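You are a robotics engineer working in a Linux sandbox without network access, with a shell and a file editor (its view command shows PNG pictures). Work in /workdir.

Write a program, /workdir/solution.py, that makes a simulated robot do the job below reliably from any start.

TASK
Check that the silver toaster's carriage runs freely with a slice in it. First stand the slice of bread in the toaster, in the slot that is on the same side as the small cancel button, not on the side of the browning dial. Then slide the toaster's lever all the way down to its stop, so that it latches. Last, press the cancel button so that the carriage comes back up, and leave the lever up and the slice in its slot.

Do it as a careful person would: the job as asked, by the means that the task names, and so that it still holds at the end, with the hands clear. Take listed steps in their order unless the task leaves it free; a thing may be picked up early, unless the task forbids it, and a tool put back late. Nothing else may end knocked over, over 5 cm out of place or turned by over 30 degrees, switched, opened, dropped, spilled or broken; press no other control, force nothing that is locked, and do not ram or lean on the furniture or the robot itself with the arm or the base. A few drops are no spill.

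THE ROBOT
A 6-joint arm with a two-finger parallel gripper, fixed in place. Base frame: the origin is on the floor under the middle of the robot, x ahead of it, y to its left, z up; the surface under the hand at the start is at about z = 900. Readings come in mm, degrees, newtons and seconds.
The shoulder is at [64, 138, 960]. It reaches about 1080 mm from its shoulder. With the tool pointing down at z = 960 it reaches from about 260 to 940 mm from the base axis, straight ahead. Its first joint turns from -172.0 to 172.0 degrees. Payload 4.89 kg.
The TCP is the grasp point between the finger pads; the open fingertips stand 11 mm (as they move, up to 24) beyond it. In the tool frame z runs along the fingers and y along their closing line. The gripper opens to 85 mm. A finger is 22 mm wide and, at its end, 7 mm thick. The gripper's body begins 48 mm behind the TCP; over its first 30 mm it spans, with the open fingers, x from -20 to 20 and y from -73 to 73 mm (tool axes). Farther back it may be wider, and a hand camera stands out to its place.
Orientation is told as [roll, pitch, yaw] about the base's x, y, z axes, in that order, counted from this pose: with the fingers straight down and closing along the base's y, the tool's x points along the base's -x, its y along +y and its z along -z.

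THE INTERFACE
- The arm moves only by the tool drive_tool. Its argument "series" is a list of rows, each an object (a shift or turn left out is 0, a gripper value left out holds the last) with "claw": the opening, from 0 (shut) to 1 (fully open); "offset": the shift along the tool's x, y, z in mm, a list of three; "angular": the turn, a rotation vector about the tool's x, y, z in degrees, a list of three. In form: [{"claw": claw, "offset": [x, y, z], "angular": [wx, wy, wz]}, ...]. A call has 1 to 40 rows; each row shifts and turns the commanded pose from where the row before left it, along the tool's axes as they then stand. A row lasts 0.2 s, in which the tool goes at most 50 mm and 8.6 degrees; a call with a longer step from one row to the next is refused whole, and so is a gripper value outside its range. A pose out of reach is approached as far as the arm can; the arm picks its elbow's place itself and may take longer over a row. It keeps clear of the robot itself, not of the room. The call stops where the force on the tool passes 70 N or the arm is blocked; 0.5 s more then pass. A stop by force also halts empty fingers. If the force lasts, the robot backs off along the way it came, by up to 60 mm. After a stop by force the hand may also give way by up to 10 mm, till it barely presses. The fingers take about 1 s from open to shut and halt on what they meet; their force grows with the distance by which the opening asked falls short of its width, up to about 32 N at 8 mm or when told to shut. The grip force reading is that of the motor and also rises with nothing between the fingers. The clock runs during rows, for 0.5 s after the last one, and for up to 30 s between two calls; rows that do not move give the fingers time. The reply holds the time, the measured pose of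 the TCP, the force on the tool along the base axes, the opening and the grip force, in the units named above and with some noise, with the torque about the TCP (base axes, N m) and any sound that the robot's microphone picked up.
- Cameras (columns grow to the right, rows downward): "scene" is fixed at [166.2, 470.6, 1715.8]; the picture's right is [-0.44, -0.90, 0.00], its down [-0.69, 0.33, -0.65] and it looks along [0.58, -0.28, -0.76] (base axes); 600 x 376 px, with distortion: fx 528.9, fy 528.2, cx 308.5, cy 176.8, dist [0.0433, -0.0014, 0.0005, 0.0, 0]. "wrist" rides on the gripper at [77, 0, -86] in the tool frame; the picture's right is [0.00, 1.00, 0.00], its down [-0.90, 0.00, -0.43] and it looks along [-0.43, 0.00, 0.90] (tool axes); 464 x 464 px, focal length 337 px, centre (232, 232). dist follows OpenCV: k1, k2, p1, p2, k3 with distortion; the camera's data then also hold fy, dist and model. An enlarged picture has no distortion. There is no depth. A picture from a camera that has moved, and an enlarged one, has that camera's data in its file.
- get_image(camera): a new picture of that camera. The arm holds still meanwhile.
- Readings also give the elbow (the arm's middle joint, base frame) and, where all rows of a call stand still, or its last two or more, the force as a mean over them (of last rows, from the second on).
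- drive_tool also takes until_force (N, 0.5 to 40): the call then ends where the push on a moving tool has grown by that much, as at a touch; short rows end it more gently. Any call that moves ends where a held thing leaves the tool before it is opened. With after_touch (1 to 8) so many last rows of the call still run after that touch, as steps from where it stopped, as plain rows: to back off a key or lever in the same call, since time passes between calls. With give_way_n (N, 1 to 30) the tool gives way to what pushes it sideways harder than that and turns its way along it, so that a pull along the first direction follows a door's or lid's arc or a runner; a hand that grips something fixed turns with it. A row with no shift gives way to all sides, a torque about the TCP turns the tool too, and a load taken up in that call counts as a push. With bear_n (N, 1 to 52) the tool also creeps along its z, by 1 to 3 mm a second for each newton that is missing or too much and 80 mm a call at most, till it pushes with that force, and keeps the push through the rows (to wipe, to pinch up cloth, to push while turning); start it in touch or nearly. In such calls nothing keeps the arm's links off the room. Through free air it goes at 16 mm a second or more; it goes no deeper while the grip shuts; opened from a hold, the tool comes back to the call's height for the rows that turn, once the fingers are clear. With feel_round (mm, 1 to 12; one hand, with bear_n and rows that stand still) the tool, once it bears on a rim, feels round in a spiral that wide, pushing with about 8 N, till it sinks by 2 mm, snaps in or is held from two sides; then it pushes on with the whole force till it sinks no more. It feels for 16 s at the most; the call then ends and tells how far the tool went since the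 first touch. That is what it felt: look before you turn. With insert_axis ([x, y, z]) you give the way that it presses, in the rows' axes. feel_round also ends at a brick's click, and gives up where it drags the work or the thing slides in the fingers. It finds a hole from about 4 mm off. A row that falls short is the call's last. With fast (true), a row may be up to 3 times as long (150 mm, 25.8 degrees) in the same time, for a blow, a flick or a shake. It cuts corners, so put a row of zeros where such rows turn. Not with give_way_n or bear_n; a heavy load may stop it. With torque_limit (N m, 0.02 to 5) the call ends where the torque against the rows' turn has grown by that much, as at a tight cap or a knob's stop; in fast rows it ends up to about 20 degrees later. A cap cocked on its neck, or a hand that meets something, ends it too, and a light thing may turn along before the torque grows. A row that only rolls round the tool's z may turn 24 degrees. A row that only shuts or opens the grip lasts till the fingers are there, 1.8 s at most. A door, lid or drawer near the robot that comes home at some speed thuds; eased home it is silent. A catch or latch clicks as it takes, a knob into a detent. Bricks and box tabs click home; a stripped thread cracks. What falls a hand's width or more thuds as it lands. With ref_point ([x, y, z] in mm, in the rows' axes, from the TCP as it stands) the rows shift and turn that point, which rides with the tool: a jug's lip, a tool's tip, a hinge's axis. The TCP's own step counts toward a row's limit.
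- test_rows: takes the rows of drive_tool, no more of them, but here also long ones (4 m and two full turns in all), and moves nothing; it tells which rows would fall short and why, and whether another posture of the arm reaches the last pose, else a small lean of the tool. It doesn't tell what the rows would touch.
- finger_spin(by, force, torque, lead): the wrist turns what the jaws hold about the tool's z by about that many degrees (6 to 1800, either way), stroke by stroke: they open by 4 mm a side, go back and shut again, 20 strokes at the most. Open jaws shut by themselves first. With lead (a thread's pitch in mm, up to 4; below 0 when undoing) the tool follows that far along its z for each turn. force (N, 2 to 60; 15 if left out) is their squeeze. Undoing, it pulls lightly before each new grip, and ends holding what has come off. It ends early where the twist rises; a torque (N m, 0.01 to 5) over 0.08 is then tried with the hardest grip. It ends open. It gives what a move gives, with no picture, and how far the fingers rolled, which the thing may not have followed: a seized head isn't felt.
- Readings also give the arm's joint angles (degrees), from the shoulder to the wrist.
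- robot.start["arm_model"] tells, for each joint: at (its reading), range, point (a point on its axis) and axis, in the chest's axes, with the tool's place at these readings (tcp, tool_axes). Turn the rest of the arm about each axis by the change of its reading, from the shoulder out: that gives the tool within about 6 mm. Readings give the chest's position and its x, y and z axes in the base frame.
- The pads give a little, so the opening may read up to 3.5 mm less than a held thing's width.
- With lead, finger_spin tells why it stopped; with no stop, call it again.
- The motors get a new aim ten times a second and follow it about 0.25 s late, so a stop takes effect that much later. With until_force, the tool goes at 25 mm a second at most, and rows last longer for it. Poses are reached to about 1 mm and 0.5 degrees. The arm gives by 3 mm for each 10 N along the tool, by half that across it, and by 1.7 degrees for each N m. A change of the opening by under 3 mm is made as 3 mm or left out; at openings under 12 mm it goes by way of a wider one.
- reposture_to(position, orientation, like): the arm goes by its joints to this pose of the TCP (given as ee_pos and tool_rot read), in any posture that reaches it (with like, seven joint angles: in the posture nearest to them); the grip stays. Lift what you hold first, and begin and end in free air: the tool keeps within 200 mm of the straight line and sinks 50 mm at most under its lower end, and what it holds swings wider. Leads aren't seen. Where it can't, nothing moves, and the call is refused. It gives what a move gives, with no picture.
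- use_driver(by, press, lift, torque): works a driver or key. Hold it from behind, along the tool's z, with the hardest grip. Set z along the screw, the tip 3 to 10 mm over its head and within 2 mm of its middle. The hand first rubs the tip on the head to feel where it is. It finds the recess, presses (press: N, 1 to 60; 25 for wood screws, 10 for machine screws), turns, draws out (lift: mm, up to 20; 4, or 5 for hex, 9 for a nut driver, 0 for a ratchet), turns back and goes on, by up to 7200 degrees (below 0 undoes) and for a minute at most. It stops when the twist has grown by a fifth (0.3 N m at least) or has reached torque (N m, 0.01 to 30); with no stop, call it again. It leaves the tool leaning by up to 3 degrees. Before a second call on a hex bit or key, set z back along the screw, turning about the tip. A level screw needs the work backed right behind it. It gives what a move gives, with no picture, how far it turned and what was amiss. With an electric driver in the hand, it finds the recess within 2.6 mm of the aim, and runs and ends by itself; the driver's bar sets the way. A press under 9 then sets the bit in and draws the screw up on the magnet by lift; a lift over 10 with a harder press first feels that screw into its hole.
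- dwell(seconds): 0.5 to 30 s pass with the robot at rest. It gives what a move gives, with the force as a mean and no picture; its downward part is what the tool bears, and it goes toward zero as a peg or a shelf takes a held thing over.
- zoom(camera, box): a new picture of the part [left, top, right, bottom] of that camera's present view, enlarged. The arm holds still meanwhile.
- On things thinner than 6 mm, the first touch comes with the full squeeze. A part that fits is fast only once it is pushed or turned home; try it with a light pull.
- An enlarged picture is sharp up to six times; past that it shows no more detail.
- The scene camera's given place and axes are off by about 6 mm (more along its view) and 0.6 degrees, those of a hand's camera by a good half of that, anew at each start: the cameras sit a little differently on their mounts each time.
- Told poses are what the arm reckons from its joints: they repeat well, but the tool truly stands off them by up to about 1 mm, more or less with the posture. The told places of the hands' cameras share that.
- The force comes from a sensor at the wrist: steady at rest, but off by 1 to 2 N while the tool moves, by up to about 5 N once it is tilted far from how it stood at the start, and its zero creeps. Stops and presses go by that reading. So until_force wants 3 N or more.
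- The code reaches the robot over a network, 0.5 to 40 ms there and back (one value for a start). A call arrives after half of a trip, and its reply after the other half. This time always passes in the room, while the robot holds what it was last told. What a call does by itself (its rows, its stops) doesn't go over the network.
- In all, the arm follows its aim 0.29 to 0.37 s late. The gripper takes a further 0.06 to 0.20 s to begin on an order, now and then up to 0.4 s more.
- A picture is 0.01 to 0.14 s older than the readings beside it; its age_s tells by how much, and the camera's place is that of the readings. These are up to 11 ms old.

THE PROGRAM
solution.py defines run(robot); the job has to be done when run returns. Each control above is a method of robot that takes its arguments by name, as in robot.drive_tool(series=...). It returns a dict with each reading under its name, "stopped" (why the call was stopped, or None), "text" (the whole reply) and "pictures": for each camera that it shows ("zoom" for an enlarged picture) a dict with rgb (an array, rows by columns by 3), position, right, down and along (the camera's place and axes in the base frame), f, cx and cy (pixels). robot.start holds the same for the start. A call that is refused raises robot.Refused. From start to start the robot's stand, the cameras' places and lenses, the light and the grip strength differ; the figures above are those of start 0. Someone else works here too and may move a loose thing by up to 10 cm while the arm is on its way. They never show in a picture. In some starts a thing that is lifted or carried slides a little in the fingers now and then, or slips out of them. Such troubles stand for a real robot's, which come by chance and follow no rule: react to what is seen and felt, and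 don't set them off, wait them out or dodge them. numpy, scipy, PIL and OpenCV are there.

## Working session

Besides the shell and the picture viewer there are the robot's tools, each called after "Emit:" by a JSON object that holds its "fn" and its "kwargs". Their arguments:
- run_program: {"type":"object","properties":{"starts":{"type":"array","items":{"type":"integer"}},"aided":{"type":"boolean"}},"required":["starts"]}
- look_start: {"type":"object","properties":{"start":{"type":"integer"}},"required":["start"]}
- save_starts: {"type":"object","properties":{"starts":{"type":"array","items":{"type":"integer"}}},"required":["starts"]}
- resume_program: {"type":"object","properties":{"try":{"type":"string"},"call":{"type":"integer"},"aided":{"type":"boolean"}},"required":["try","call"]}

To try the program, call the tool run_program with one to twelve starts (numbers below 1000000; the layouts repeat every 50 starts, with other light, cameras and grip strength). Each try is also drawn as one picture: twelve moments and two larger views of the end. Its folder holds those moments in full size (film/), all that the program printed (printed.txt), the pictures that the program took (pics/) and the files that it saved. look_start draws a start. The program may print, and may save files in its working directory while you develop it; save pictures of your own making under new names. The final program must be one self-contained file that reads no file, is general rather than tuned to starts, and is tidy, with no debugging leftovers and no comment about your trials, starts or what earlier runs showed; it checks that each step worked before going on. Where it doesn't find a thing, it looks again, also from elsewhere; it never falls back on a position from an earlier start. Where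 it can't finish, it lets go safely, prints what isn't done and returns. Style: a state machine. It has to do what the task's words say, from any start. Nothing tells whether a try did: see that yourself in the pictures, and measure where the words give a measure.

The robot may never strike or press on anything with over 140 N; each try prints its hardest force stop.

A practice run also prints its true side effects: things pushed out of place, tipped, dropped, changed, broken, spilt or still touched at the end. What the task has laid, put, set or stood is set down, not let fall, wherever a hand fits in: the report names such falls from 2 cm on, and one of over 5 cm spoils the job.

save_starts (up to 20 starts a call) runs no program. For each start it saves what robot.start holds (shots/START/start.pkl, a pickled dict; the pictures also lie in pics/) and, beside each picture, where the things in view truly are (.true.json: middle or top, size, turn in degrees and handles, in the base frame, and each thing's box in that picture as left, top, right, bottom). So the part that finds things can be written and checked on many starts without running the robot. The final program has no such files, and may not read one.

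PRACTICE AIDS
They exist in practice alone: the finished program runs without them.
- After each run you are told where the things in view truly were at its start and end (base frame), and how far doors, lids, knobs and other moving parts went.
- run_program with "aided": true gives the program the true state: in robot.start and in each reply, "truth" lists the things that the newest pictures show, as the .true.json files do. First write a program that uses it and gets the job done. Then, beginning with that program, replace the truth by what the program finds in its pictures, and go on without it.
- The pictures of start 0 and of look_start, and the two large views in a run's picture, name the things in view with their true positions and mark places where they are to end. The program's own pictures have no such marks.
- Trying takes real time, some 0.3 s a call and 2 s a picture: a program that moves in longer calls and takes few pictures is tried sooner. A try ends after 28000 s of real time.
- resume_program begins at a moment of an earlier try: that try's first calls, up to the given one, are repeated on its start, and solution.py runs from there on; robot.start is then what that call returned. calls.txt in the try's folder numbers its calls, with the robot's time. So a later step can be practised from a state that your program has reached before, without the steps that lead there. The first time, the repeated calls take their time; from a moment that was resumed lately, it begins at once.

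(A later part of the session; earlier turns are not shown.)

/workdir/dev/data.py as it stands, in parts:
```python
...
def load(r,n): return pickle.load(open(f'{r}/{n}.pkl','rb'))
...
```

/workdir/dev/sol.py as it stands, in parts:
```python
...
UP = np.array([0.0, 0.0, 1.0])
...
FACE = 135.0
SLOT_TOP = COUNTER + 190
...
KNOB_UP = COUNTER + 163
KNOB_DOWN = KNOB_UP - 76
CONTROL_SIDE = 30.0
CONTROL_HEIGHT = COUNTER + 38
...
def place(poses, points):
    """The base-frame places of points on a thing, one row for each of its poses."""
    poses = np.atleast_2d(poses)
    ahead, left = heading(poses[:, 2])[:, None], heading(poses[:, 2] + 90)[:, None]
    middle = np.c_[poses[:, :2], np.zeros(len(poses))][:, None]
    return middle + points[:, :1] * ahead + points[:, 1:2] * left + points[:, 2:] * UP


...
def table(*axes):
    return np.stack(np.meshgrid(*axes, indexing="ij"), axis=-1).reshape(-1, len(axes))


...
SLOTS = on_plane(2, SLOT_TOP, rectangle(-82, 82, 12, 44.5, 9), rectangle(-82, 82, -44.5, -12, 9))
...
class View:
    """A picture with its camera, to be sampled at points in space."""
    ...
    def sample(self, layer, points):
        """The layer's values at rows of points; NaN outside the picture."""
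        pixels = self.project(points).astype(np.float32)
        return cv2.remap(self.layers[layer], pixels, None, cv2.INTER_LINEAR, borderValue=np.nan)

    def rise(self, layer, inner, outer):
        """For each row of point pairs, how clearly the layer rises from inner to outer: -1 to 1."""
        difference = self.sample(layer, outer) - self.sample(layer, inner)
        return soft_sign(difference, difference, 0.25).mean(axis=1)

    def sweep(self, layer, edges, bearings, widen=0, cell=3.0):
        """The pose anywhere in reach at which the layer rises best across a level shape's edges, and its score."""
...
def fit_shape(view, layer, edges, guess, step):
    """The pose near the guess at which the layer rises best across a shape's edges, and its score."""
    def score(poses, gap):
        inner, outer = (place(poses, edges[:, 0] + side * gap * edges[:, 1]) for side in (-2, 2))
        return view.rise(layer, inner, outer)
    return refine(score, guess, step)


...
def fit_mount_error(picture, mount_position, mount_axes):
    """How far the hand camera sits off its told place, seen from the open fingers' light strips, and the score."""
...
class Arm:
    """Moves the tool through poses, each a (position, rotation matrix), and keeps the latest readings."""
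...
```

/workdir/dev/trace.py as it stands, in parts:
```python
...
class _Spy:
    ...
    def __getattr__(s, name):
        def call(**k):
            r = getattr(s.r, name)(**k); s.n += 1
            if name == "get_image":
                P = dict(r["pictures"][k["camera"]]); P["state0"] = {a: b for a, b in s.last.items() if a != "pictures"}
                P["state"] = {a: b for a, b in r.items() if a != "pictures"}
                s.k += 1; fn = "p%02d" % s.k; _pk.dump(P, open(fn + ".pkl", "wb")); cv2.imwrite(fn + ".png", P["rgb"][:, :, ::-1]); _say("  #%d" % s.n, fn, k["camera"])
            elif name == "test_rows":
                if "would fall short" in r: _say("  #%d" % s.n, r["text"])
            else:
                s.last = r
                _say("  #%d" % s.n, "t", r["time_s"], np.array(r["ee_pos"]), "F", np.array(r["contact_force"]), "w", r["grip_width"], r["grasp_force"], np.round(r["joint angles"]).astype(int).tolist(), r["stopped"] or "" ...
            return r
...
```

View /workdir/dev/v.png

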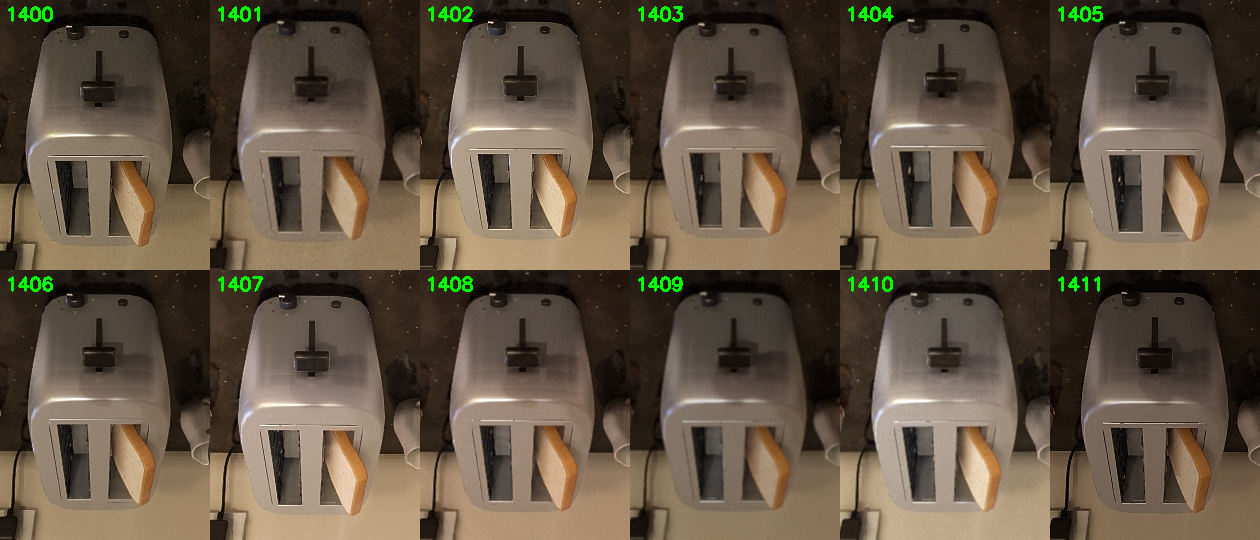

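View /workdir/runs/038_start1410/film.png

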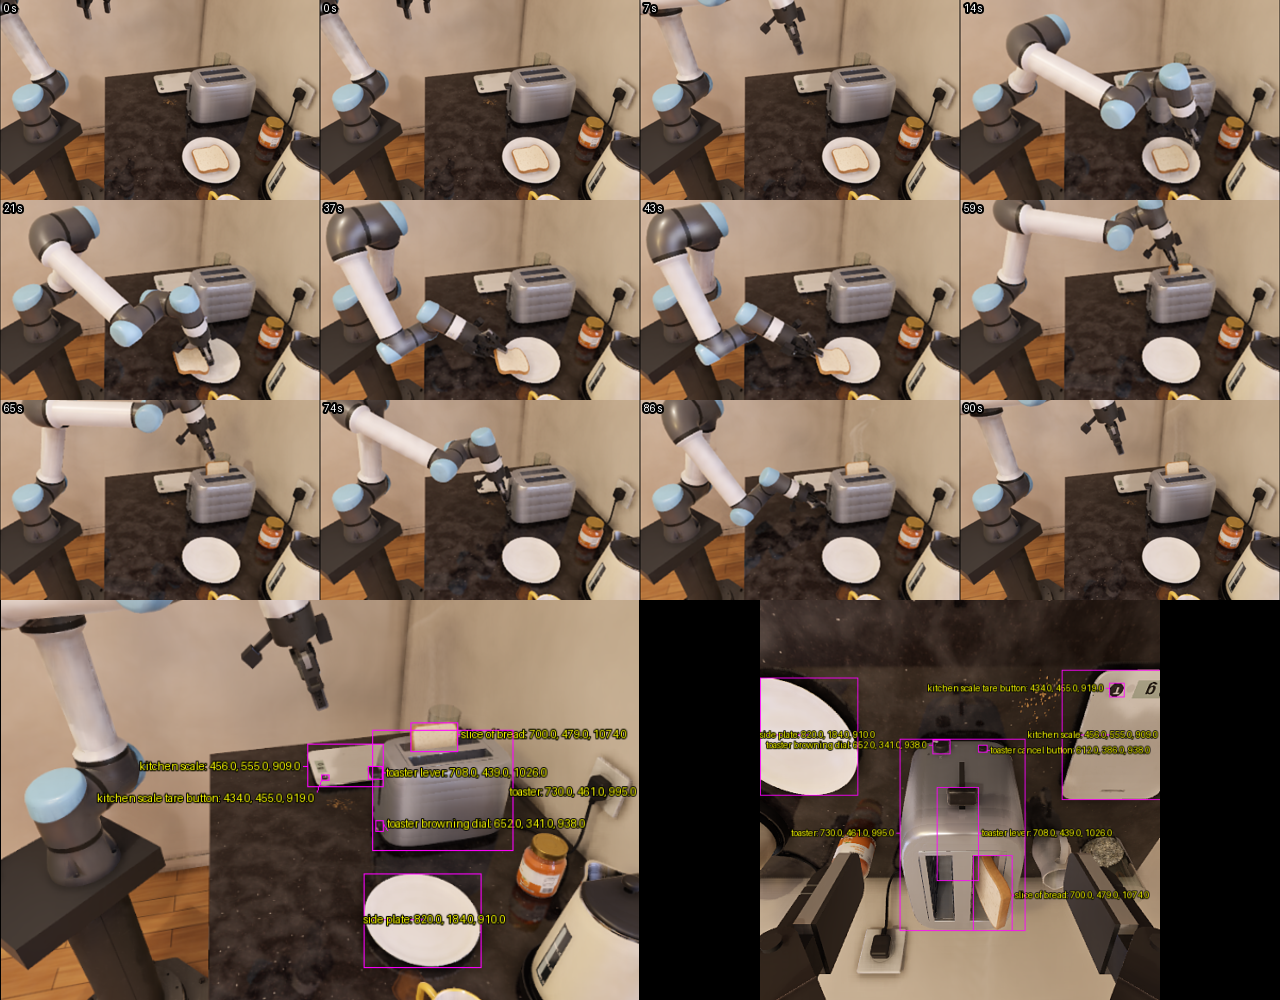

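Emit:
{"fn": "run_program", "kwargs": {"starts": [7013,19524,88235,123446,250017,333328,471139,560042,654321,777730,861249,999983]}}

```text
start 7013: the program ran to its end; ended at 90 s after 61 calls; force stops 0; side effects: none; picture: runs/039_start7013/film.png
truly, at the start (base frame, mm): slice of bread middle [890.0, 183.0, 913.0]; toaster lever middle [778.0, 439.0, 1026.0], slid to -0.0 (shut 0.0, open 76.0); toaster cancel button middle [682.0, 386.0, 938.0], slid to -0.0 (shut 0.0, open 2.0); kitchen scale tare button middle [505.0, 455.0, 919.0], slid to -0.0 (shut 0.0, open 2.0)
truly, at the end (base frame, mm): slice of bread middle [770.0, 478.0, 1074.0]; toaster lever middle [778.0, 439.0, 1026.0], slid to -0.0 (shut 0.0, open 76.0); toaster cancel button middle [682.0, 386.0, 938.0], slid to -0.0 (shut 0.0, open 2.0); toaster browning dial middle [722.0, 341.0, 938.0], turned to 100.0 degrees (shut 0.0, open 250.0); toaster middle [800.0, 461.0, 995.0], turned -45.0 degrees; kitchen scale tare button middle [505.0, 455.0, 919.0], slid to -0.0 (shut 0.0, open 2.0); kitchen scale middle [527.0, 555.0, 909.0], turned -45.0 degrees; side plate middle [891.0, 184.0, 910.0], turned -45.0 degrees
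truly, parts that move: toaster lever slides from 0 (shut) to 76 (open) mm: -0 at the start, -0 to 75.7 on the way, -0 at the end; toaster cancel button slides from 0 (shut) to 2 (open) mm: -0 at the start, -0 to 1.6 on the way, -0 at the end; kitchen scale tare button slides from 0 (shut) to 2 (open) mm: -0 at the start, -0 to -0 on the way, -0 at the end; toaster browning dial turns from 0 (shut) to 250 (open) degrees: 100 at the start, 100 to 100 on the way, 100 at the end; kettle lid turns from 0 (shut) to 82 (open) degrees: -0 at the start, -0 to -0 on the way, -0 at the end; kettle switch turns from 0 (shut) to 14 (open) degrees: 0 at the start, 0 to 0 on the way, 0 at the end
Done: the slice stands in the cancel-side slot; the lever latched and came back up on cancel.

start 19524: the program ran to its end; ended at 91 s after 61 calls; force stops 0; side effects: none; picture: runs/039_start19524/film.png
truly, at the start (base frame, mm): slice of bread middle [855.0, 148.0, 913.0]; toaster lever middle [743.0, 404.0, 1026.0], slid to -0.0 (shut 0.0, open 76.0); toaster cancel button middle [647.0, 350.0, 938.0], slid to -0.0 (shut 0.0, open 2.0)
truly, at the end (base frame, mm): slice of bread middle [737.0, 443.0, 1073.0]; toaster lever middle [743.0, 404.0, 1026.0], slid to -0.0 (shut 0.0, open 76.0); toaster cancel button middle [647.0, 350.0, 938.0], slid to -0.0 (shut 0.0, open 2.0); toaster browning dial middle [687.0, 305.0, 938.0], turned to 100.0 degrees (shut 0.0, open 250.0); toaster middle [765.0, 426.0, 995.0], turned -45.0 degrees; kitchen scale tare button middle [469.0, 420.0, 919.0], slid to -0.0 (shut 0.0, open 2.0); kitchen scale middle [491.0, 520.0, 909.0], turned -45.0 degrees; side plate middle [856.0, 149.0, 910.0], turned -45.0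 degrees
truly, parts that move: toaster lever slides from 0 (shut) to 76 (open) mm: -0 at the start, -0 to 75.7 on the way, -0 at the end; toaster cancel button slides from 0 (shut) to 2 (open) mm: -0 at the start, -0 to 1.7 on the way, -0 at the end; toaster browning dial turns from 0 (shut) to 250 (open) degrees: 100 at the start, 100 to 100 on the way, 100 at the end; kitchen scale tare button slides from 0 (shut) to 2 (open) mm: -0 at the start, -0 to -0 on the way, -0 at the end; kettle lid turns from 0 (shut) to 82 (open) degrees: -0 at the start, -0 to -0 on the way, -0 at the end; kettle switch turns from 0 (shut) to 14 (open) degrees: 0 at the start, 0 to 0 on the way, 0 at the end
Done: the slice stands in the cancel-side slot; the lever latched and came back up on cancel.

start 88235: the program ran to its end; ended at 91 s after 61 calls; force stops 0; side effects: none; picture: runs/039_start88235/film.png
truly, at the start (base frame, mm): slice of bread middle [890.0, 112.0, 913.0]; toaster lever middle [778.0, 369.0, 1026.0], slid to -0.0 (shut 0.0, open 76.0); toaster cancel button middle [682.0, 315.0, 938.0], slid to -0.0 (shut 0.0, open 2.0)
truly, at the end (base frame, mm): slice of bread middle [769.0, 407.0, 1074.0]; toaster lever middle [778.0, 369.0, 1026.0], slid to -0.0 (shut 0.0, open 76.0); toaster cancel button middle [682.0, 315.0, 938.0], slid to -0.0 (shut 0.0, open 2.0); toaster browning dial middle [722.0, 270.0, 938.0], turned to 100.0 degrees (shut 0.0, open 250.0); toaster middle [800.0, 390.0, 995.0], turned -45.0 degrees; kitchen scale tare button middle [505.0, 385.0, 919.0], slid to -0.0 (shut 0.0, open 2.0); kitchen scale middle [527.0, 484.0, 909.0], turned -45.0 degrees; side plate middle [891.0, 113.0, 910.0], turned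 -45.0 degrees
truly, parts that move: toaster lever slides from 0 (shut) to 76 (open) mm: -0 at the start, -0 to 75.6 on the way, -0 at the end; toaster cancel button slides from 0 (shut) to 2 (open) mm: -0 at the start, -0 to 1.7 on the way, -0 at the end; toaster browning dial turns from 0 (shut) to 250 (open) degrees: 100 at the start, 100 to 100 on the way, 100 at the end; kitchen scale tare button slides from 0 (shut) to 2 (open) mm: -0 at the start, -0 to -0 on the way, -0 at the end; kettle lid turns from 0 (shut) to 82 (open) degrees: -0 at the start, -0 to -0 on the way, -0 at the end; kettle switch turns from 0 (shut) to 14 (open) degrees: 0 at the start, 0 to 0 on the way, 0 at the end
Done: the slice stands in the cancel-side slot; the lever latched and came back up on cancel.

start 123446: the program ran to its end; ended at 89 s after 61 calls; force stops 0; side effects: none; picture: runs/039_start123446/film.png
truly, at the start (base frame, mm): slice of bread middle [855.0, 148.0, 913.0]; toaster lever middle [743.0, 404.0, 1026.0], slid to -0.0 (shut 0.0, open 76.0)
truly, at the end (base frame, mm): slice of bread middle [735.0, 442.0, 1074.0]; toaster lever middle [743.0, 404.0, 1026.0], slid to -0.0 (shut 0.0, open 76.0); toaster cancel button middle [647.0, 350.0, 938.0], slid to -0.0 (shut 0.0, open 2.0); toaster browning dial middle [687.0, 305.0, 938.0], turned to 100.0 degrees (shut 0.0, open 250.0); toaster middle [765.0, 426.0, 995.0], turned -45.0 degrees; kitchen scale tare button middle [469.0, 420.0, 919.0], slid to -0.0 (shut 0.0, open 2.0); side plate middle [856.0, 149.0, 910.0], turned -45.0 degrees; kitchen scale middle [491.0, 520.0, 909.0], turned -45.0 degrees
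truly, parts that move: toaster lever slides from 0 (shut) to 76 (open) mm: -0 at the start, -0 to 75.7 on the way, -0 at the end; toaster browning dial turns from 0 (shut) to 250 (open) degrees: 100 at the start, 100 to 100 on the way, 100 at the end; toaster cancel button slides from 0 (shut) to 2 (open) mm: -0 at the start, -0 to 1.8 on the way, -0 at the end; kitchen scale tare button slides from 0 (shut) to 2 (open) mm: -0 at the start, -0 to -0 on the way, -0 at the end; kettle lid turns from 0 (shut) to 82 (open) degrees: -0 at the start, -0 to -0 on the way, -0 at the end; kettle switch turns from 0 (shut) to 14 (open) degrees: 0 at the start, 0 to 0 on the way, 0 at the end
Done: the slice stands in the cancel-side slot; the lever latched and came back up on cancel.

start 250017: the program ran to its end; ended at 87 s after 61 calls; force stops 0; side effects: none; picture: runs/039_start250017/film.png
truly, at the start (base frame, mm): slice of bread middle [820.0, 112.0, 913.0]; toaster lever middle [708.0, 369.0, 1026.0], slid to -0.0 (shut 0.0, open 76.0); toaster cancel button middle [612.0, 315.0, 938.0], slid to -0.0 (shut 0.0, open 2.0); kitchen scale tare button middle [434.0, 385.0, 919.0], slid to -0.0 (shut 0.0, open 2.0); kitchen scale middle [456.0, 484.0, 909.0], turned -45.0 degrees; toaster browning dial middle [652.0, 270.0, 938.0], turned to 100.0 degrees (shut 0.0, open 250.0)
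truly, at the end (base frame, mm): slice of bread middle [700.0, 407.0, 1074.0]; toaster lever middle [708.0, 369.0, 1026.0], slid to -0.0 (shut 0.0, open 76.0); toaster cancel button middle [612.0, 315.0, 938.0], slid to -0.0 (shut 0.0, open 2.0); toaster browning dial middle [652.0, 270.0, 938.0], turned to 100.0 degrees (shut 0.0, open 250.0); toaster middle [730.0, 390.0, 995.0], turned -45.0 degrees; kitchen scale tare button middle [434.0, 385.0, 919.0], slid to -0.0 (shut 0.0, open 2.0); kitchen scale middle [456.0, 484.0, 909.0], turned -45.0 degrees; side plate middle [820.0, 113.0, 910.0], turned -45.0 degrees
truly, parts that move: toaster lever slides from 0 (shut) to 76 (open) mm: -0 at the start, -0 to 75.7 on the way, -0 at the end; toaster cancel button slides from 0 (shut) to 2 (open) mm: -0 at the start, -0 to 1.6 on the way, -0 at the end; kitchen scale tare button slides from 0 (shut) to 2 (open) mm: -0 at the start, -0 to -0 on the way, -0 at the end; toaster browning dial turns from 0 (shut) to 250 (open) degrees: 100 at the start, 100 to 100 on the way, 100 at the end; kettle lid turns from 0 (shut) to 82 (open) degrees: -0 at the start, -0 to -0 on the way, -0 at the end; kettle switch turns from 0 (shut) to 14 (open) degrees: 0 at the start, 0 to 0 on the way, 0 at the end; top wide drawer slides from 0 (shut) to 360 (open) mm: 0 at the start, 0 to 0 on the way, 0 at the end
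Done: the slice stands in the cancel-side slot; the lever latched and came back up on cancel.

start 333328: the program ran to its end; ended at 90 s after 61 calls; force stops 0; side effects: none; picture: runs/039_start333328/film.png
truly, at the start (base frame, mm): slice of bread middle [891.0, 183.0, 913.0]; left toaster slot top [781.0, 481.0, 1020.0], turned 45.0 degrees; toaster lever middle [778.0, 439.0, 1026.0], slid to -0.0 (shut 0.0, open 76.0)
truly, at the end (base frame, mm): slice of bread middle [769.0, 477.0, 1074.0]; toaster lever middle [779.0, 439.0, 1026.0], slid to -0.0 (shut 0.0, open 76.0); toaster cancel button middle [683.0, 386.0, 938.0], slid to -0.0 (shut 0.0, open 2.0); toaster browning dial middle [722.0, 340.0, 938.0], turned to 100.0 degrees (shut 0.0, open 250.0); toaster middle [800.0, 461.0, 995.0], turned -45.0 degrees; kitchen scale tare button middle [505.0, 455.0, 919.0], slid to -0.0 (shut 0.0, open 2.0); side plate middle [891.0, 184.0, 910.0], turned -45.0 degrees; kitchen scale middle [527.0, 555.0, 909.0], turned -45.0 degrees
truly, parts that move: toaster lever slides from 0 (shut) to 76 (open) mm: -0 at the start, -0 to 75.7 on the way, -0 at the end; toaster browning dial turns from 0 (shut) to 250 (open) degrees: 100 at the start, 100 to 100 on the way, 100 at the end; kitchen scale tare button slides from 0 (shut) to 2 (open) mm: -0 at the start, -0 to -0 on the way, -0 at the end; toaster cancel button slides from 0 (shut) to 2 (open) mm: -0 at the start, -0 to 1.6 on the way, -0 at the end; kettle lid turns from 0 (shut) to 82 (open) degrees: -0 at the start, -0 to -0 on the way, -0 at the end; kettle switch turns from 0 (shut) to 14 (open) degrees: 0 at the start, 0 to 0 on the way, 0 at the end
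Done: the slice stands in the cancel-side slot; the lever latched and came back up on cancel.

start 471139: the program ran to its end; ended at 88 s after 61 calls; force stops 0; side effects: none; picture: runs/039_start471139/film.png
truly, at the start (base frame, mm): slice of bread middle [890.0, 183.0, 913.0]; toaster lever middle [778.0, 439.0, 1026.0], slid to -0.0 (shut 0.0, open 76.0); toaster cancel button middle [682.0, 386.0, 938.0], slid to -0.0 (shut 0.0, open 2.0)
truly, at the end (base frame, mm): slice of bread middle [772.0, 479.0, 1073.0]; toaster lever middle [778.0, 439.0, 1026.0], slid to -0.0 (shut 0.0, open 76.0); toaster cancel button middle [682.0, 386.0, 938.0], slid to -0.0 (shut 0.0, open 2.0); toaster browning dial middle [722.0, 341.0, 938.0], turned to 100.0 degrees (shut 0.0, open 250.0); toaster middle [800.0, 461.0, 995.0], turned -45.0 degrees; kitchen scale tare button middle [505.0, 455.0, 919.0], slid to -0.0 (shut 0.0, open 2.0); side plate middle [891.0, 184.0, 910.0], turned -45.0 degrees; kitchen scale middle [527.0, 555.0, 909.0], turned -45.0 degrees
truly, parts that move: toaster lever slides from 0 (shut) to 76 (open) mm: -0 at the start, -0 to 75.7 on the way, -0 at the end; toaster cancel button slides from 0 (shut) to 2 (open) mm: -0 at the start, -0 to 1.5 on the way, -0 at the end; toaster browning dial turns from 0 (shut) to 250 (open) degrees: 100 at the start, 100 to 100 on the way, 100 at the end; kitchen scale tare button slides from 0 (shut) to 2 (open) mm: -0 at the start, -0 to -0 on the way, -0 at the end; kettle lid turns from 0 (shut) to 82 (open) degrees: -0 at the start, -0 to -0 on the way, -0 at the end; kettle switch turns from 0 (shut) to 14 (open) degrees: 0 at the start, 0 to 0 on the way, 0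 at the end
Done: the slice stands in the cancel-side slot; the lever latched and came back up on cancel.

start 560042: the program ran to its end; ended at 91 s after 61 calls; force stops 0; side effects: none; picture: runs/039_start560042/film.png
truly, at the start (base frame, mm): slice of bread middle [855.0, 148.0, 913.0]; toaster lever middle [743.0, 404.0, 1026.0], slid to -0.0 (shut 0.0, open 76.0); toaster cancel button middle [647.0, 350.0, 938.0], slid to -0.0 (shut 0.0, open 2.0)
truly, at the end (base frame, mm): slice of bread middle [736.0, 445.0, 1074.0]; toaster lever middle [743.0, 404.0, 1026.0], slid to -0.0 (shut 0.0, open 76.0); toaster cancel button middle [647.0, 350.0, 938.0], slid to -0.0 (shut 0.0, open 2.0); toaster browning dial middle [687.0, 305.0, 938.0], turned to 100.0 degrees (shut 0.0, open 250.0); toaster middle [765.0, 426.0, 995.0], turned -45.0 degrees; kitchen scale tare button middle [469.0, 420.0, 919.0], slid to -0.0 (shut 0.0, open 2.0); kitchen scale middle [491.0, 520.0, 909.0], turned -45.0 degrees; side plate middle [856.0, 149.0, 910.0], turned -45.0 degrees
truly, parts that move: toaster lever slides from 0 (shut) to 76 (open) mm: -0 at the start, -0 to 75.7 on the way, -0 at the end; toaster cancel button slides from 0 (shut) to 2 (open) mm: -0 at the start, -0 to 1.7 on the way, -0 at the end; kitchen scale tare button slides from 0 (shut) to 2 (open) mm: -0 at the start, -0 to -0 on the way, -0 at the end; toaster browning dial turns from 0 (shut) to 250 (open) degrees: 100 at the start, 100 to 100 on the way, 100 at the end; kettle lid turns from 0 (shut) to 82 (open) degrees: -0 at the start, -0 to -0 on the way, -0 at the end; kettle switch turns from 0 (shut) to 14 (open) degrees: 0 at the start, 0 to 0 on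 the way, 0 at the end
Done: the slice stands in the cancel-side slot; the lever latched and came back up on cancel.

start 654321: the program ran to its end; ended at 91 s after 61 calls; force stops 0; side effects: none; picture: runs/039_start654321/film.png
truly, at the start (base frame, mm): slice of bread middle [890.0, 112.0, 913.0]; toaster lever middle [778.0, 369.0, 1026.0], slid to -0.0 (shut 0.0, open 76.0); toaster cancel button middle [682.0, 315.0, 938.0], slid to -0.0 (shut 0.0, open 2.0)
truly, at the end (base frame, mm): slice of bread middle [767.0, 405.0, 1074.0]; toaster lever middle [778.0, 369.0, 1026.0], slid to -0.0 (shut 0.0, open 76.0); toaster cancel button middle [682.0, 315.0, 938.0], slid to -0.0 (shut 0.0, open 2.0); toaster browning dial middle [722.0, 270.0, 938.0], turned to 100.0 degrees (shut 0.0, open 250.0); toaster middle [800.0, 390.0, 995.0], turned -45.0 degrees; kitchen scale tare button middle [505.0, 385.0, 919.0], slid to -0.0 (shut 0.0, open 2.0); kitchen scale middle [527.0, 484.0, 909.0], turned -45.0 degrees; side plate middle [891.0, 113.0, 910.0], turned -45.0 degrees
truly, parts that move: toaster lever slides from 0 (shut) to 76 (open) mm: -0 at the start, -0 to 75.6 on the way, -0 at the end; toaster cancel button slides from 0 (shut) to 2 (open) mm: -0 at the start, -0 to 1.6 on the way, -0 at the end; toaster browning dial turns from 0 (shut) to 250 (open) degrees: 100 at the start, 100 to 100 on the way, 100 at the end; kitchen scale tare button slides from 0 (shut) to 2 (open) mm: -0 at the start, -0 to -0 on the way, -0 at the end; kettle lid turns from 0 (shut) to 82 (open) degrees: -0 at the start, -0 to -0 on the way, -0 at the end; kettle switch turns from 0 (shut) to 14 (open) degrees: 0 at the start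, 0 to 0 on the way, 0 at the end
Done: the slice stands in the cancel-side slot; the lever latched and came back up on cancel.

start 777730: the program ran to its end; ended at 86 s after 61 calls; force stops 0; side effects: none; picture: runs/039_start777730/film.png
truly, at the start (base frame, mm): slice of bread middle [820.0, 183.0, 913.0]; toaster lever middle [708.0, 439.0, 1026.0], slid to -0.0 (shut 0.0, open 76.0); toaster cancel button middle [612.0, 386.0, 938.0], slid to -0.0 (shut 0.0, open 2.0); kitchen scale tare button middle [434.0, 455.0, 919.0], slid to -0.0 (shut 0.0, open 2.0)
truly, at the end (base frame, mm): slice of bread middle [702.0, 480.0, 1074.0]; toaster lever middle [708.0, 439.0, 1026.0], slid to -0.0 (shut 0.0, open 76.0); toaster cancel button middle [612.0, 386.0, 938.0], slid to -0.0 (shut 0.0, open 2.0); toaster browning dial middle [652.0, 341.0, 938.0], turned to 100.0 degrees (shut 0.0, open 250.0); toaster middle [730.0, 461.0, 995.0], turned -45.0 degrees; kitchen scale tare button middle [434.0, 455.0, 919.0], slid to -0.0 (shut 0.0, open 2.0); side plate middle [820.0, 184.0, 910.0], turned -45.0 degrees; kitchen scale middle [456.0, 555.0, 909.0], turned -45.0 degrees
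truly, parts that move: toaster lever slides from 0 (shut) to 76 (open) mm: -0 at the start, -0 to 75.7 on the way, -0 at the end; toaster cancel button slides from 0 (shut) to 2 (open) mm: -0 at the start, -0 to 1.6 on the way, -0 at the end; kitchen scale tare button slides from 0 (shut) to 2 (open) mm: -0 at the start, -0 to -0 on the way, -0 at the end; toaster browning dial turns from 0 (shut) to 250 (open) degrees: 100 at the start, 100 to 100 on the way, 100 at the end; kettle lid turns from 0 (shut) to 82 (open) degrees: -0 at the start, -0 to -0 on the way, -0 at the end; kettle switch turns from 0 (shut) to 14 (open) degrees: 0 at the start, 0 to 0 on the way, 0 at the end; top wide drawer slides from 0 (shut) to 360 (open) mm: 0 at the start, 0 to 0 on the way, 0 at the end
Done: the slice stands in the cancel-side slot; the lever latched and came back up on cancel.

start 861249: the program ran to its end; ended at 86 s after 61 calls; force stops 0; side effects: none; picture: runs/039_start861249/film.png
truly, at the start (base frame, mm): slice of bread middle [855.0, 148.0, 913.0]; toaster lever middle [743.0, 404.0, 1026.0], slid to -0.0 (shut 0.0, open 76.0)
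truly, at the end (base frame, mm): slice of bread middle [736.0, 444.0, 1074.0]; toaster lever middle [743.0, 404.0, 1026.0], slid to -0.0 (shut 0.0, open 76.0); toaster cancel button middle [647.0, 350.0, 938.0], slid to -0.0 (shut 0.0, open 2.0); toaster browning dial middle [687.0, 305.0, 938.0], turned to 100.0 degrees (shut 0.0, open 250.0); toaster middle [765.0, 426.0, 995.0], turned -45.0 degrees; kitchen scale tare button middle [469.0, 420.0, 919.0], slid to -0.0 (shut 0.0, open 2.0); kitchen scale middle [491.0, 520.0, 909.0], turned -45.0 degrees; side plate middle [856.0, 149.0, 910.0], turned -45.0 degrees
truly, parts that move: toaster lever slides from 0 (shut) to 76 (open) mm: -0 at the start, -0 to 75.7 on the way, -0 at the end; toaster browning dial turns from 0 (shut) to 250 (open) degrees: 100 at the start, 100 to 100 on the way, 100 at the end; kitchen scale tare button slides from 0 (shut) to 2 (open) mm: -0 at the start, -0 to -0 on the way, -0 at the end; toaster cancel button slides from 0 (shut) to 2 (open) mm: -0 at the start, -0 to 1.6 on the way, -0 at the end; kettle lid turns from 0 (shut) to 82 (open) degrees: -0 at the start, -0 to -0 on the way, -0 at the end; kettle switch turns from 0 (shut) to 14 (open) degrees: 0 at the start, 0 to 0 on the way, 0 at the end
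Done: the slice stands in the cancel-side slot; the lever latched and came back up on cancel.

start 999983: the program ran to its end; ended at 82 s after 53 calls; force stops 0; side effects: none; picture: runs/039_start999983/film.png
truly, at the start (base frame, mm): slice of bread middle [891.0, 183.0, 913.0]; toaster lever middle [778.0, 439.0, 1026.0], slid to -0.0 (shut 0.0, open 76.0)
truly, at the end (base frame, mm): slice of bread middle [770.0, 475.0, 999.0]; toaster lever middle [779.0, 439.0, 951.0], slid to 75.4 (shut 0.0, open 76.0); toaster cancel button middle [683.0, 386.0, 938.0], slid to -0.0 (shut 0.0, open 2.0); toaster browning dial middle [722.0, 340.0, 938.0], turned to 100.0 degrees (shut 0.0, open 250.0); toaster middle [800.0, 461.0, 995.0], turned -45.0 degrees; kitchen scale tare button middle [505.0, 455.0, 919.0], slid to -0.0 (shut 0.0, open 2.0); kitchen scale middle [527.0, 555.0, 909.0], turned -45.0 degrees; side plate middle [891.0, 184.0, 910.0], turned -45.0 degrees
truly, parts that move: toaster lever slides from 0 (shut) to 76 (open) mm: -0 at the start, -0 to 76 on the way, 75.4 at the end; toaster browning dial turns from 0 (shut) to 250 (open) degrees: 100 at the start, 100 to 100 on the way, 100 at the end; kitchen scale tare button slides from 0 (shut) to 2 (open) mm: -0 at the start, -0 to -0 on the way, -0 at the end; toaster cancel button slides from 0 (shut) to 2 (open) mm: -0 at the start, -0 to -0 on the way, -0 at the end; kettle lid turns from 0 (shut) to 82 (open) degrees: -0 at the start, -0 to -0 on the way, -0 at the end; kettle switch turns from 0 (shut) to 14 (open) degrees: 0 at the start, 0 to 0 on the way, 0 at the end; top wide drawer slides from 0 (shut) to 360 (open) mm: 0 at the start, 0 to 0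 on the way, 0 at the end
Stopped: the arm fell short of a pose (out of reach). Not done: latching the lever; releasing the lever with the cancel button.
```

```bash
cd /workdir; tail -9 runs/039_start999983/calls.txt; cat dev/sol.py dev/trace.py > solution.py; sed -i 's/r\["stopped"\] or "", r.get("heard", "")/(r["stopped"] or "")[:40], r["tool_rot"], r.get("heard", "")/' solution.py dev/trace.py
```

```text
45 64.5 s test_rows
46 66.5 s drive_tool
47 66.5 s get_image
48 68.7 s drive_tool
49 68.7 s get_image
50 73.6 s drive_tool
51 74.9 s drive_tool
52 78.0 s drive_tool
53 81.8 s drive_tool
```

Emit:
{"fn": "run_program", "kwargs": {"starts": [999983]}}

```text
start 999983: the program ran to its end; ended at 89 s after 61 calls; force stops 0; side effects: none; picture: runs/040_start999983/film.png
truly, at the start (base frame, mm): slice of bread middle [891.0, 183.0, 913.0]; toaster lever middle [778.0, 439.0, 1026.0], slid to -0.0 (shut 0.0, open 76.0)
truly, at the end (base frame, mm): slice of bread middle [769.0, 476.0, 1074.0]; toaster lever middle [779.0, 439.0, 1026.0], slid to -0.0 (shut 0.0, open 76.0); toaster cancel button middle [683.0, 386.0, 938.0], slid to -0.0 (shut 0.0, open 2.0); toaster browning dial middle [722.0, 341.0, 938.0], turned to 100.0 degrees (shut 0.0, open 250.0); toaster middle [800.0, 461.0, 995.0], turned -45.0 degrees; kitchen scale tare button middle [505.0, 455.0, 919.0], slid to -0.0 (shut 0.0, open 2.0); kitchen scale middle [527.0, 555.0, 909.0], turned -45.0 degrees; side plate middle [891.0, 184.0, 910.0], turned -45.0 degrees
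truly, parts that move: toaster lever slides from 0 (shut) to 76 (open) mm: -0 at the start, -0 to 75.7 on the way, -0 at the end; toaster browning dial turns from 0 (shut) to 250 (open) degrees: 100 at the start, 100 to 100 on the way, 100 at the end; kitchen scale tare button slides from 0 (shut) to 2 (open) mm: -0 at the start, -0 to -0 on the way, -0 at the end; toaster cancel button slides from 0 (shut) to 2 (open) mm: -0 at the start, -0 to 1.7 on the way, -0 at the end; kettle lid turns from 0 (shut) to 82 (open) degrees: -0 at the start, -0 to -0 on the way, -0 at the end; kettle switch turns from 0 (shut) to 14 (open) degrees: 0 at the start, 0 to 0 on the way, 0 at the end; top wide drawer slides from 0 (shut) to 360 (open) mm: 0 at the start, 0 to 0 on the way, 0 at the end
Done: the slice stands in the cancel-side slot; the lever latched and came back up on cancel.
finT cheT finP insS sliS insS pinS lifS insS relS cheT latL cheT preC cheT
```

```bash
cd /workdir; sed -n '/^LATCH_LEVER/,/^CHECK/p' runs/040_start999983/log.txt | cut -c1-200; cat > solution.py <<'E'
def run(robot):
    print(robot.start["text"][:900])
    r=robot.dwell(seconds=1); print(r["ee_pos"], r["tool_rot"], r["contact_force"])
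E
python3 - <<'E'
import json
for n in ['039_start999983']:
    import glob
    f=sorted(glob.glob('/workdir/runs/%s/pics/*wrist.json'%n))[-1]; print(f, json.load(open(f)))
E
```

```text
LATCH_LEVER
  #48 t 67.6 [ 680.8  341.2 1107.4] F [ 0.9 -0.3 -0.3] w 0.0 21.1 [15, 19, 0, 78, 112, 82, -29]  [0.0, -17.3, 44.9] 
  #49 p15 wrist
    knob_height 1076.00
  #50 t 72.8 [ 681.1  341.9 1008.4] F [ 2.3 -0.2  1.5] w 0.0 33.1 [15, 22, 0, 89, 127, 81, -28] stopped in row 21: the force on the tool [-0.1, -18.3, 44.6] 
  #51 t 74.0 [ 671.3  330.5 1115.9] F [ 1.1 -0.7 -0.9] w 0.0 31.0 [14, 17, 0, 80, 112, 81, -29]  [0.2, -17.9, 44.5] 
CHECK_TOASTER
/workdir/runs/039_start999983/pics/057_wrist.json {'position': [613.0, 272.3, 1164.5], 'right': [-0.7081, 0.7061, 0.0017], 'down': [0.5161, 0.5161, 0.6836], 'along': [0.4818, 0.485, -0.7298], 'f': 337.4, 'cx': 232.0, 'cy': 232.0, 'age_s': 0.039}
```

Emit:
{"fn": "resume_program", "kwargs": {"try": "039_start999983", "call": 51}}

```text
start 999983: the program ran to its end; ended at 76 s after 1 calls; force stops 0; side effects: none; picture: runs/041_start999983/film.png
truly, at the start (base frame, mm): slice of bread middle [891.0, 183.0, 913.0]; toaster lever middle [778.0, 439.0, 1026.0], slid to -0.0 (shut 0.0, open 76.0)
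truly, at the end (base frame, mm): toaster lever middle [779.0, 439.0, 951.0], slid to 75.4 (shut 0.0, open 76.0); toaster cancel button middle [683.0, 386.0, 938.0], slid to -0.0 (shut 0.0, open 2.0); toaster browning dial middle [722.0, 340.0, 938.0], turned to 100.0 degrees (shut 0.0, open 250.0); toaster middle [800.0, 461.0, 995.0], turned -45.0 degrees; kitchen scale tare button middle [505.0, 455.0, 919.0], slid to -0.0 (shut 0.0, open 2.0); kitchen scale middle [527.0, 555.0, 909.0], turned -45.0 degrees; side plate middle [891.0, 184.0, 910.0], turned -45.0 degrees; top wide drawer middle [618.0, 236.0, 759.0], slid to 0.0 (shut 0.0, open 360.0); milk jug middle [735.0, 651.0, 950.0], turned -135.0 degrees; lid middle [1039.0, 389.0, 999.0], turned -45.0 degrees; orange marmalade jar middle [1039.0, 389.0, 951.0], turned -45.0 degrees; toaster cord middle [1022.0, 528.0, 934.0]; toaster plug middle [1087.0, 521.0, 1070.0], turned -45.0 degrees
truly, parts that move: toaster lever slides from 0 (shut) to 76 (open) mm: -0 at the start, -0 to 76 on the way, 75.4 at the end; toaster browning dial turns from 0 (shut) to 250 (open) degrees: 100 at the start, 100 to 100 on the way, 100 at the end; kitchen scale tare button slides from 0 (shut) to 2 (open) mm: -0 at the start, -0 to -0 on the way, -0 at the end; kettle lid turns from 0 (shut) to 82 (open) degrees: -0 at the start, -0 to -0 on the way, -0 at the end; kettle switch turns from 0 (shut) to 14 (open) degrees: 0 at the start, 0 to 0 on the way, 0 at the end; top wide drawer slides from 0 (shut) to 360 (open) mm: 0 at the start, 0 to 0 on the way, 0 at the end; toaster cancel button slides from 0 (shut) to 2 (open) mm: -0 at the start, -0 to -0 on the way, -0 at the end
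time_s: 74.9
ee_pos: [672.8, 332.1, 1110.8]
tool_rot: [0.1, -17.9, 45.0]
contact_force: [1.6, 0.0, -1.8]
moment: [0.08, 0.19, 0.01]
grip_width: 0.0
grasp_force: 31.1
joint angles: [14.1, 17.3, 0.0, 80.1, 112.9, 80.8, -29.7]
elbow: [180.9, 37.9, 1366.0]
joints allow a turn about the tool's z of: [200.0, -140.0]
chest position: [0.1, 0.0, 960.0]
chest axes: [[1.0, 0.0, 0.0], [0.0, 1.0, 0.0], [0.0, 0.0, 1.0]]
[673.1, 332.4, 1110.9] [0.1, -17.8, 45.0] [1.6, -0.6, -1.8]
```

Emit:
{"fn": "resume_program", "kwargs": {"try": "039_start999983", "call": 50}}

```text
start 999983: the program ran to its end; ended at 75 s after 1 calls; force stops 0; side effects: toaster lever is still touched; picture: runs/042_start999983/film.png
truly, at the start (base frame, mm): slice of bread middle [891.0, 183.0, 913.0]; toaster lever middle [778.0, 439.0, 1026.0], slid to -0.0 (shut 0.0, open 76.0)
truly, at the end (base frame, mm): toaster lever middle [779.0, 439.0, 950.0], slid to 76.0 (shut 0.0, open 76.0); toaster cancel button middle [683.0, 386.0, 938.0], slid to -0.0 (shut 0.0, open 2.0); toaster browning dial middle [722.0, 340.0, 938.0], turned to 100.0 degrees (shut 0.0, open 250.0); toaster middle [800.0, 461.0, 995.0], turned -45.0 degrees; kitchen scale tare button middle [505.0, 455.0, 919.0], slid to -0.0 (shut 0.0, open 2.0); top wide drawer middle [618.0, 236.0, 759.0], slid to 0.0 (shut 0.0, open 360.0); kitchen scale middle [527.0, 555.0, 909.0], turned -45.0 degrees; side plate middle [891.0, 184.0, 910.0], turned -45.0 degrees; milk jug middle [735.0, 651.0, 950.0], turned -135.0 degrees; lid middle [1039.0, 389.0, 999.0], turned -45.0 degrees; orange marmalade jar middle [1039.0, 389.0, 951.0], turned -45.0 degrees; toaster cord middle [1022.0, 528.0, 934.0];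 rice jar middle [686.0, 771.0, 960.0], turned -135.0 degrees; toaster plug middle [1087.0, 521.0, 1070.0], turned -45.0 degrees
truly, parts that move: toaster lever slides from 0 (shut) to 76 (open) mm: -0 at the start, -0 to 76 on the way, 76 at the end; toaster browning dial turns from 0 (shut) to 250 (open) degrees: 100 at the start, 100 to 100 on the way, 100 at the end; kitchen scale tare button slides from 0 (shut) to 2 (open) mm: -0 at the start, -0 to -0 on the way, -0 at the end; kettle lid turns from 0 (shut) to 82 (open) degrees: -0 at the start, -0 to -0 on the way, -0 at the end; kettle switch turns from 0 (shut) to 14 (open) degrees: 0 at the start, 0 to 0 on the way, 0 at the end; top wide drawer slides from 0 (shut) to 360 (open) mm: 0 at the start, 0 to 0 on the way, 0 at the end; toaster cancel button slides from 0 (shut) to 2 (open) mm: -0 at the start, -0 to -0 on the way, -0 at the end
time_s: 73.6
ee_pos: [683.4, 343.0, 1008.7]
tool_rot: [0.0, -18.2, 45.1]
contact_force: [-0.2, -1.3, 7.6]
moment: [0.18, 0.13, 0.03]
grip_width: 0.0
grasp_force: 32.7
joint angles: [14.8, 22.6, 0.0, 88.5, 126.9, 80.9, -29.0]
elbow: [215.9, 48.9, 1352.0]
joints allow a turn about the tool's z of: [200.0, -140.0]
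chest position: [-0.1, -0.1, 960.0]
chest axes: [[1.0, 0.0, 0.0002], [0.0, 1.0, 0.0001], [-0.0002, -0.0001, 1.0]]
[683.4, 343.0, 1008.7] [0.0, -18.2, 45.1] [-0.4, -1.3, 7.6]
```

```bash
cd /workdir; python3 - <<'E'
import re,glob,numpy as np,collections
K=collections.defaultdict(list);S=collections.defaultdict(list)
for f in glob.glob('runs/0[1-4]*/log.txt'):
    if int(f[5:8])<14: continue
    st=''
    for l in open(f):
        if re.match(r'[A-Z_]+$',l.strip()): st=l.strip()
        m=re.match(r'\s+knob_height (\S+)',l)
        if m: K[st].append(float(m.group(1)))
        m=re.match(r'\s+(sweep \w+|fit_shape \w+|fit_mount_error) .*, ([\d.]+)\)',l)
        if m: S[st+' '+m.group(1)].append(float(m.group(2)))
for k,v in K.items():
    v=np.array(v);print(k,'nan',np.isnan(v).sum(),'up',np.percentile(v[v>1030],[0,5,50,95,100]),'down',np.percentile(v[v<1030],[0,5,50,95,100]) if (v<1030).any() else '')
for k,v in sorted(S.items()): print(k,len(v),np.percentile(v,[0,5,50]).round(2))
E
```

```text
CHECK_TOASTER nan 0 up [1060. 1069. 1071. 1074. 1077.] down [991. 993. 994. 998. 999.]
LATCH_LEVER nan 0 up [1058.  1059.  1062.5 1076.  1077. ] down 
CHECK_TOASTER fit_mount_error 205 [0.6  0.71 0.8 ]
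CHECK_TOASTER fit_shape steel 206 [0.42 0.62 0.75]
CHECK_TOASTER sweep steel 206 [0.49 0.67 0.77]
FIND_PLATE fit_mount_error 68 [0.71 0.74 0.82]
FIND_PLATE fit_shape dark 68 [0.71 0.74 0.91]
FIND_PLATE sweep dark 136 [0.56 0.74 0.99]
FIND_TOASTER fit_mount_error 56 [0.66 0.7  0.8 ]
FIND_TOASTER fit_shape steel 110 [0.47 0.62 0.8 ]
FIND_TOASTER sweep steel 110 [0.62 0.73 0.88]
INSERT_SLICE fit_shape steel 49 [0.48 0.56 0.65]
INSPECT_SLICE fit_mount_error 165 [0.75 0.84 0.93]
INSPECT_SLICE fit_shape dark 165 [0.58 0.66 0.81]
INSPECT_SLICE sweep crust 165 [0.33 0.53 0.77]
INSPECT_SLICE sweep dark 165 [0.77 0.79 0.82]
RELEASE_SLICE fit_mount_error 39 [0.49 0.56 0.62]
```

```bash
cd /workdir; cat > dev/marg.py <<'E'
import sys,re,glob,pickle,collections,json,os
sys.path.insert(0,'/workdir/dev')
from sol import *
from multiprocessing import Pool
def knob_score(view,toaster):
    across = (-13, -10, -7, 7, 10, 13)
    edges = [((5, b, 0), (0, 0, 1)) for b in across] + [((26, b, -12), (0, 0, -1)) for b in across]
    edges += [((a, side * 16, -4), (0, side, 0)) for a in (10, 15, 20) for side in (-1, 1)]
    points, normals = np.array(edges, float).transpose(1, 0, 2)
    heights = np.arange(KNOB_DOWN - 12, KNOB_UP + 15)
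    inner, outer = (place(toaster, points + (FACE, 0, 0) + out * normals) + heights[:, None, None] * UP for out in (-3, 3))
    s = view.rise("light", inner, outer); h=heights[s.argmax()]
    return s.max(), s[abs(heights-h)>25].max(), h
def fill(view,toaster):
    along, across = np.arange(-50, 80, 2), np.arange(-70, 71)
    colour = view.sample("crust", place(toaster, table(along, across, SLOT_TOP + 20))).reshape(len(along), -1)
    crust = colour > np.median(colour) + 0.35
    return np.mean(crust.sum(axis=1) >= 5), np.percentile(np.sort(colour,axis=1)[:,-5],20)-np.median(colour)
def areas(view,toaster):
    heights = CONTROL_HEIGHT + np.arange(-14, 12)
    face = np.median(view.sample("light", place(toaster, table(FACE, np.arange(-10, 11), heights))))
    return [np.sum(view.sample("light", place(toaster, table(FACE + 3, side * CONTROL_SIDE + np.arange(-16, 17), heights))) < face - 0.35) for side in (-1,1)]
def one(f):
    out=[];d=os.path.dirname(f);st='';errs=[];T=None;p=None;seen=set()
    V=lambda:View(pickle.load(open(d+'/'+p+'.pkl','rb')),np.median(errs or [np.zeros(3)],axis=0))
    arr=lambda l:np.array(re.search(r'\[(.*?)\]',l).group(1).split(),float)
    for l in open(f):
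        if re.match(r'[A-Z_]+$',l.strip()): st=l.strip();seen.add(st)
        m=re.search(r' (p\d\d) ',l)
        if m:p=m.group(1)
        if 'fit_mount_error' in l and float(l.split(',')[-1].strip(' )\n'))>.6: errs.append(arr(l))
        if 'fit_shape steel' in l:
            T=arr(l)
            if st=='INSERT_SLICE':
                q,s=V().sweep("steel",SLOTS,range(0,180,5)); out+=[('ins sweep',s,d),('ins sweep dist',np.linalg.norm(q[:2]-T[:2]),d)]
        if 'knob_height' in l:
            a,b,h=knob_score(V(),T);k=st[:5]+('up' if h>1030 else 'down');out+=[('knob '+k,a,d),('knob gap '+k,a-b,d)]
        if 'filled_slot' in l:
            a,b=fill(V(),T);k=l.split()[-1];out+=[('fill '+k,a,d),('fill colour '+k,b,d)]
        if 'cancel_side' in l:
            a,b=areas(V(),T);out+=[('area',a,d),('area ratio',a/b,d)]
    return out
if __name__=='__main__':
    cv2.setNumThreads(1)
    fs=[f for f in sorted(glob.glob('/workdir/runs/*/log.txt')) if int(f.split('/')[-2][:3])>=14]
    R=collections.defaultdict(list)
    for o in Pool(4).map(one,fs):
        for k,v,d in o:R[k].append((v,d[-12:]))
    for k,v in sorted(R.items()): print(k,len(v),np.percentile([x[0] for x in v],[0,5,50,95,100]).round(2),min(v)[1],max(v)[1])
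E
python3 dev/marg.py
```

```text
area 54 [168.  178.3 197.  305.9 429. ] 019_start220 034_start303
area ratio 54 [0.31 0.33 0.37 0.55 0.67] 019_start220 028_start224
fill -1 56 [0.95 1.   1.   1.   1.  ] 034_start310 _start999983
fill 0 44 [0.   0.   0.   0.02 0.06] 028_start212 034_start302
fill colour -1 56 [0.48 0.54 0.68 0.73 0.74] 036_start309 030_start230
fill colour 0 44 [0.05 0.07 0.1  0.13 0.14] 028_start226 034_start308
ins sweep 49 [0.47 0.49 0.63 0.76 0.83] 028_start225 014_start211
ins sweep dist 49 [ 0.28  0.85  2.12  5.38 38.6 ] 036_start311 036_start303
knob CHECKdown 46 [0.61 0.66 0.71 0.76 0.78] 014_start206 030_start227
knob CHECKup 160 [0.82 0.84 0.87 0.9  0.91] 030_start236 _start999983
knob LATCHup 46 [0.63 0.66 0.72 0.9  0.91] 014_start210 019_start221
knob gap CHECKdown 46 [0.18 0.28 0.39 0.5  0.55] 028_start225 014_start211
knob gap CHECKup 160 [0.45 0.47 0.51 0.54 0.57] 028_start223 019_start214
knob gap LATCHup 46 [0.35 0.4  0.6  0.76 0.79] 014_start211 030_start229
```

```bash
cd /workdir; cat > dev/cs.py <<'E'
import sys,re,glob,pickle,json,os
sys.path.insert(0,'/workdir/dev')
from sol import *
from multiprocessing import Pool
def load(d):
    f=sorted(glob.glob(d+'/pics/*wrist.json'))
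    P0=json.load(open(f[0]));P=json.load(open(f[1]));P['rgb']=cv2.imread(f[1][:-4]+'png')[:,:,::-1]
    S=pickle.load(open('/workdir/shots/0/start.pkl','rb'))
    class R: start=S
    a=Arm(R); e,s=fit_mount_error(P,a.mount_position,a.mount_axes); v=View(P,e)
    pose,s=v.sweep("steel",SLOTS,range(30,65,5)); pose[2]+=180; T=fit_shape(v,"steel",SLOTS,pose,(1.5,1.5,1))[0]
    hs=CONTROL_HEIGHT+np.arange(-24,22);bs=np.arange(-60,61)
    return d.split('/')[-1],v.sample("light",place(T,table(FACE+3,bs,hs))).reshape(len(bs),len(hs))
if __name__=='__main__':
    cv2.setNumThreads(1)
    ds=[d for d in sorted(glob.glob('/workdir/runs/*')) if d.split('/')[-1][:3] in('013','014','019','028','030','034','036','037','038','039')]
    pickle.dump(Pool(4).map(load,ds),open('/workdir/dev/faces.pkl','wb'))
E
python3 dev/cs.py; python3 - <<'E'
import pickle,numpy as np,cv2
F=pickle.load(open('/workdir/dev/faces.pkl','rb'))
def ar(im,t):
    face=np.median(im[50:71,10:36]); return [np.sum(im[60+s*30-16:60+s*30+17,10:36]<face-t) for s in(-1,1)]
for t in(.3,.35,.45,.55,.65,.75):
    A=np.array([ar(im,t) for n,im in F]);r=A[:,0]/np.maximum(A[:,1],1);print(t,len(F),'small',np.percentile(A[:,0],[0,5,50,100]),'big',np.percentile(A[:,1],[0,50,100]),'ratio',np.percentile(r,[0,50,95,100]).round(2))
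r=[ar(im,.35)[0]/ar(im,.35)[1] for n,im in F];o=np.argsort(r)[::-1];o=list(o[:6])+list(o[-2:])
ims=[cv2.resize(np.clip(np.exp(F[i][1].T[::-1])*2,0,255).astype(np.uint8),None,fx=2,fy=2) for i in o];print([(F[i][0],round(r[i],2)) for i in o])
cv2.imwrite('/workdir/dev/v.png',np.vstack([np.hstack(ims[:4]),np.hstack(ims[4:])]))
E
```

```text
0.3 80 small [184.   189.95 207.5  425.  ] big [442. 562. 696.] ratio [0.32 0.38 0.58 0.66]
0.35 80 small [170.  176.9 196.  420. ] big [411. 525. 681.] ratio [0.32 0.38 0.56 0.67]
0.45 80 small [127.   143.95 172.   409.  ] big [338.  461.5 648. ] ratio [0.29 0.38 0.57 0.71]
0.55 80 small [ 90.   106.95 147.   403.  ] big [288.  382.5 578. ] ratio [0.25 0.38 0.59 0.73]
0.65 80 small [ 60.  73. 112. 389.] big [230. 317. 556.] ratio [0.21 0.35 0.62 0.76]
0.75 80 small [ 30.    42.75  80.   374.  ] big [154.  256.5 531. ] ratio [0.16 0.31 0.65 0.81]
[('038_start1406', np.float64(0.67)), ('034_start301', np.float64(0.66)), ('028_start224', np.float64(0.66)), ('030_start236', np.float64(0.65)), ('039_start861249', np.float64(0.56)), ('036_start303', np.float64(0.53)), ('019_start220', np.float64(0.32)), ('036_start311', np.float64(0.32))]
```

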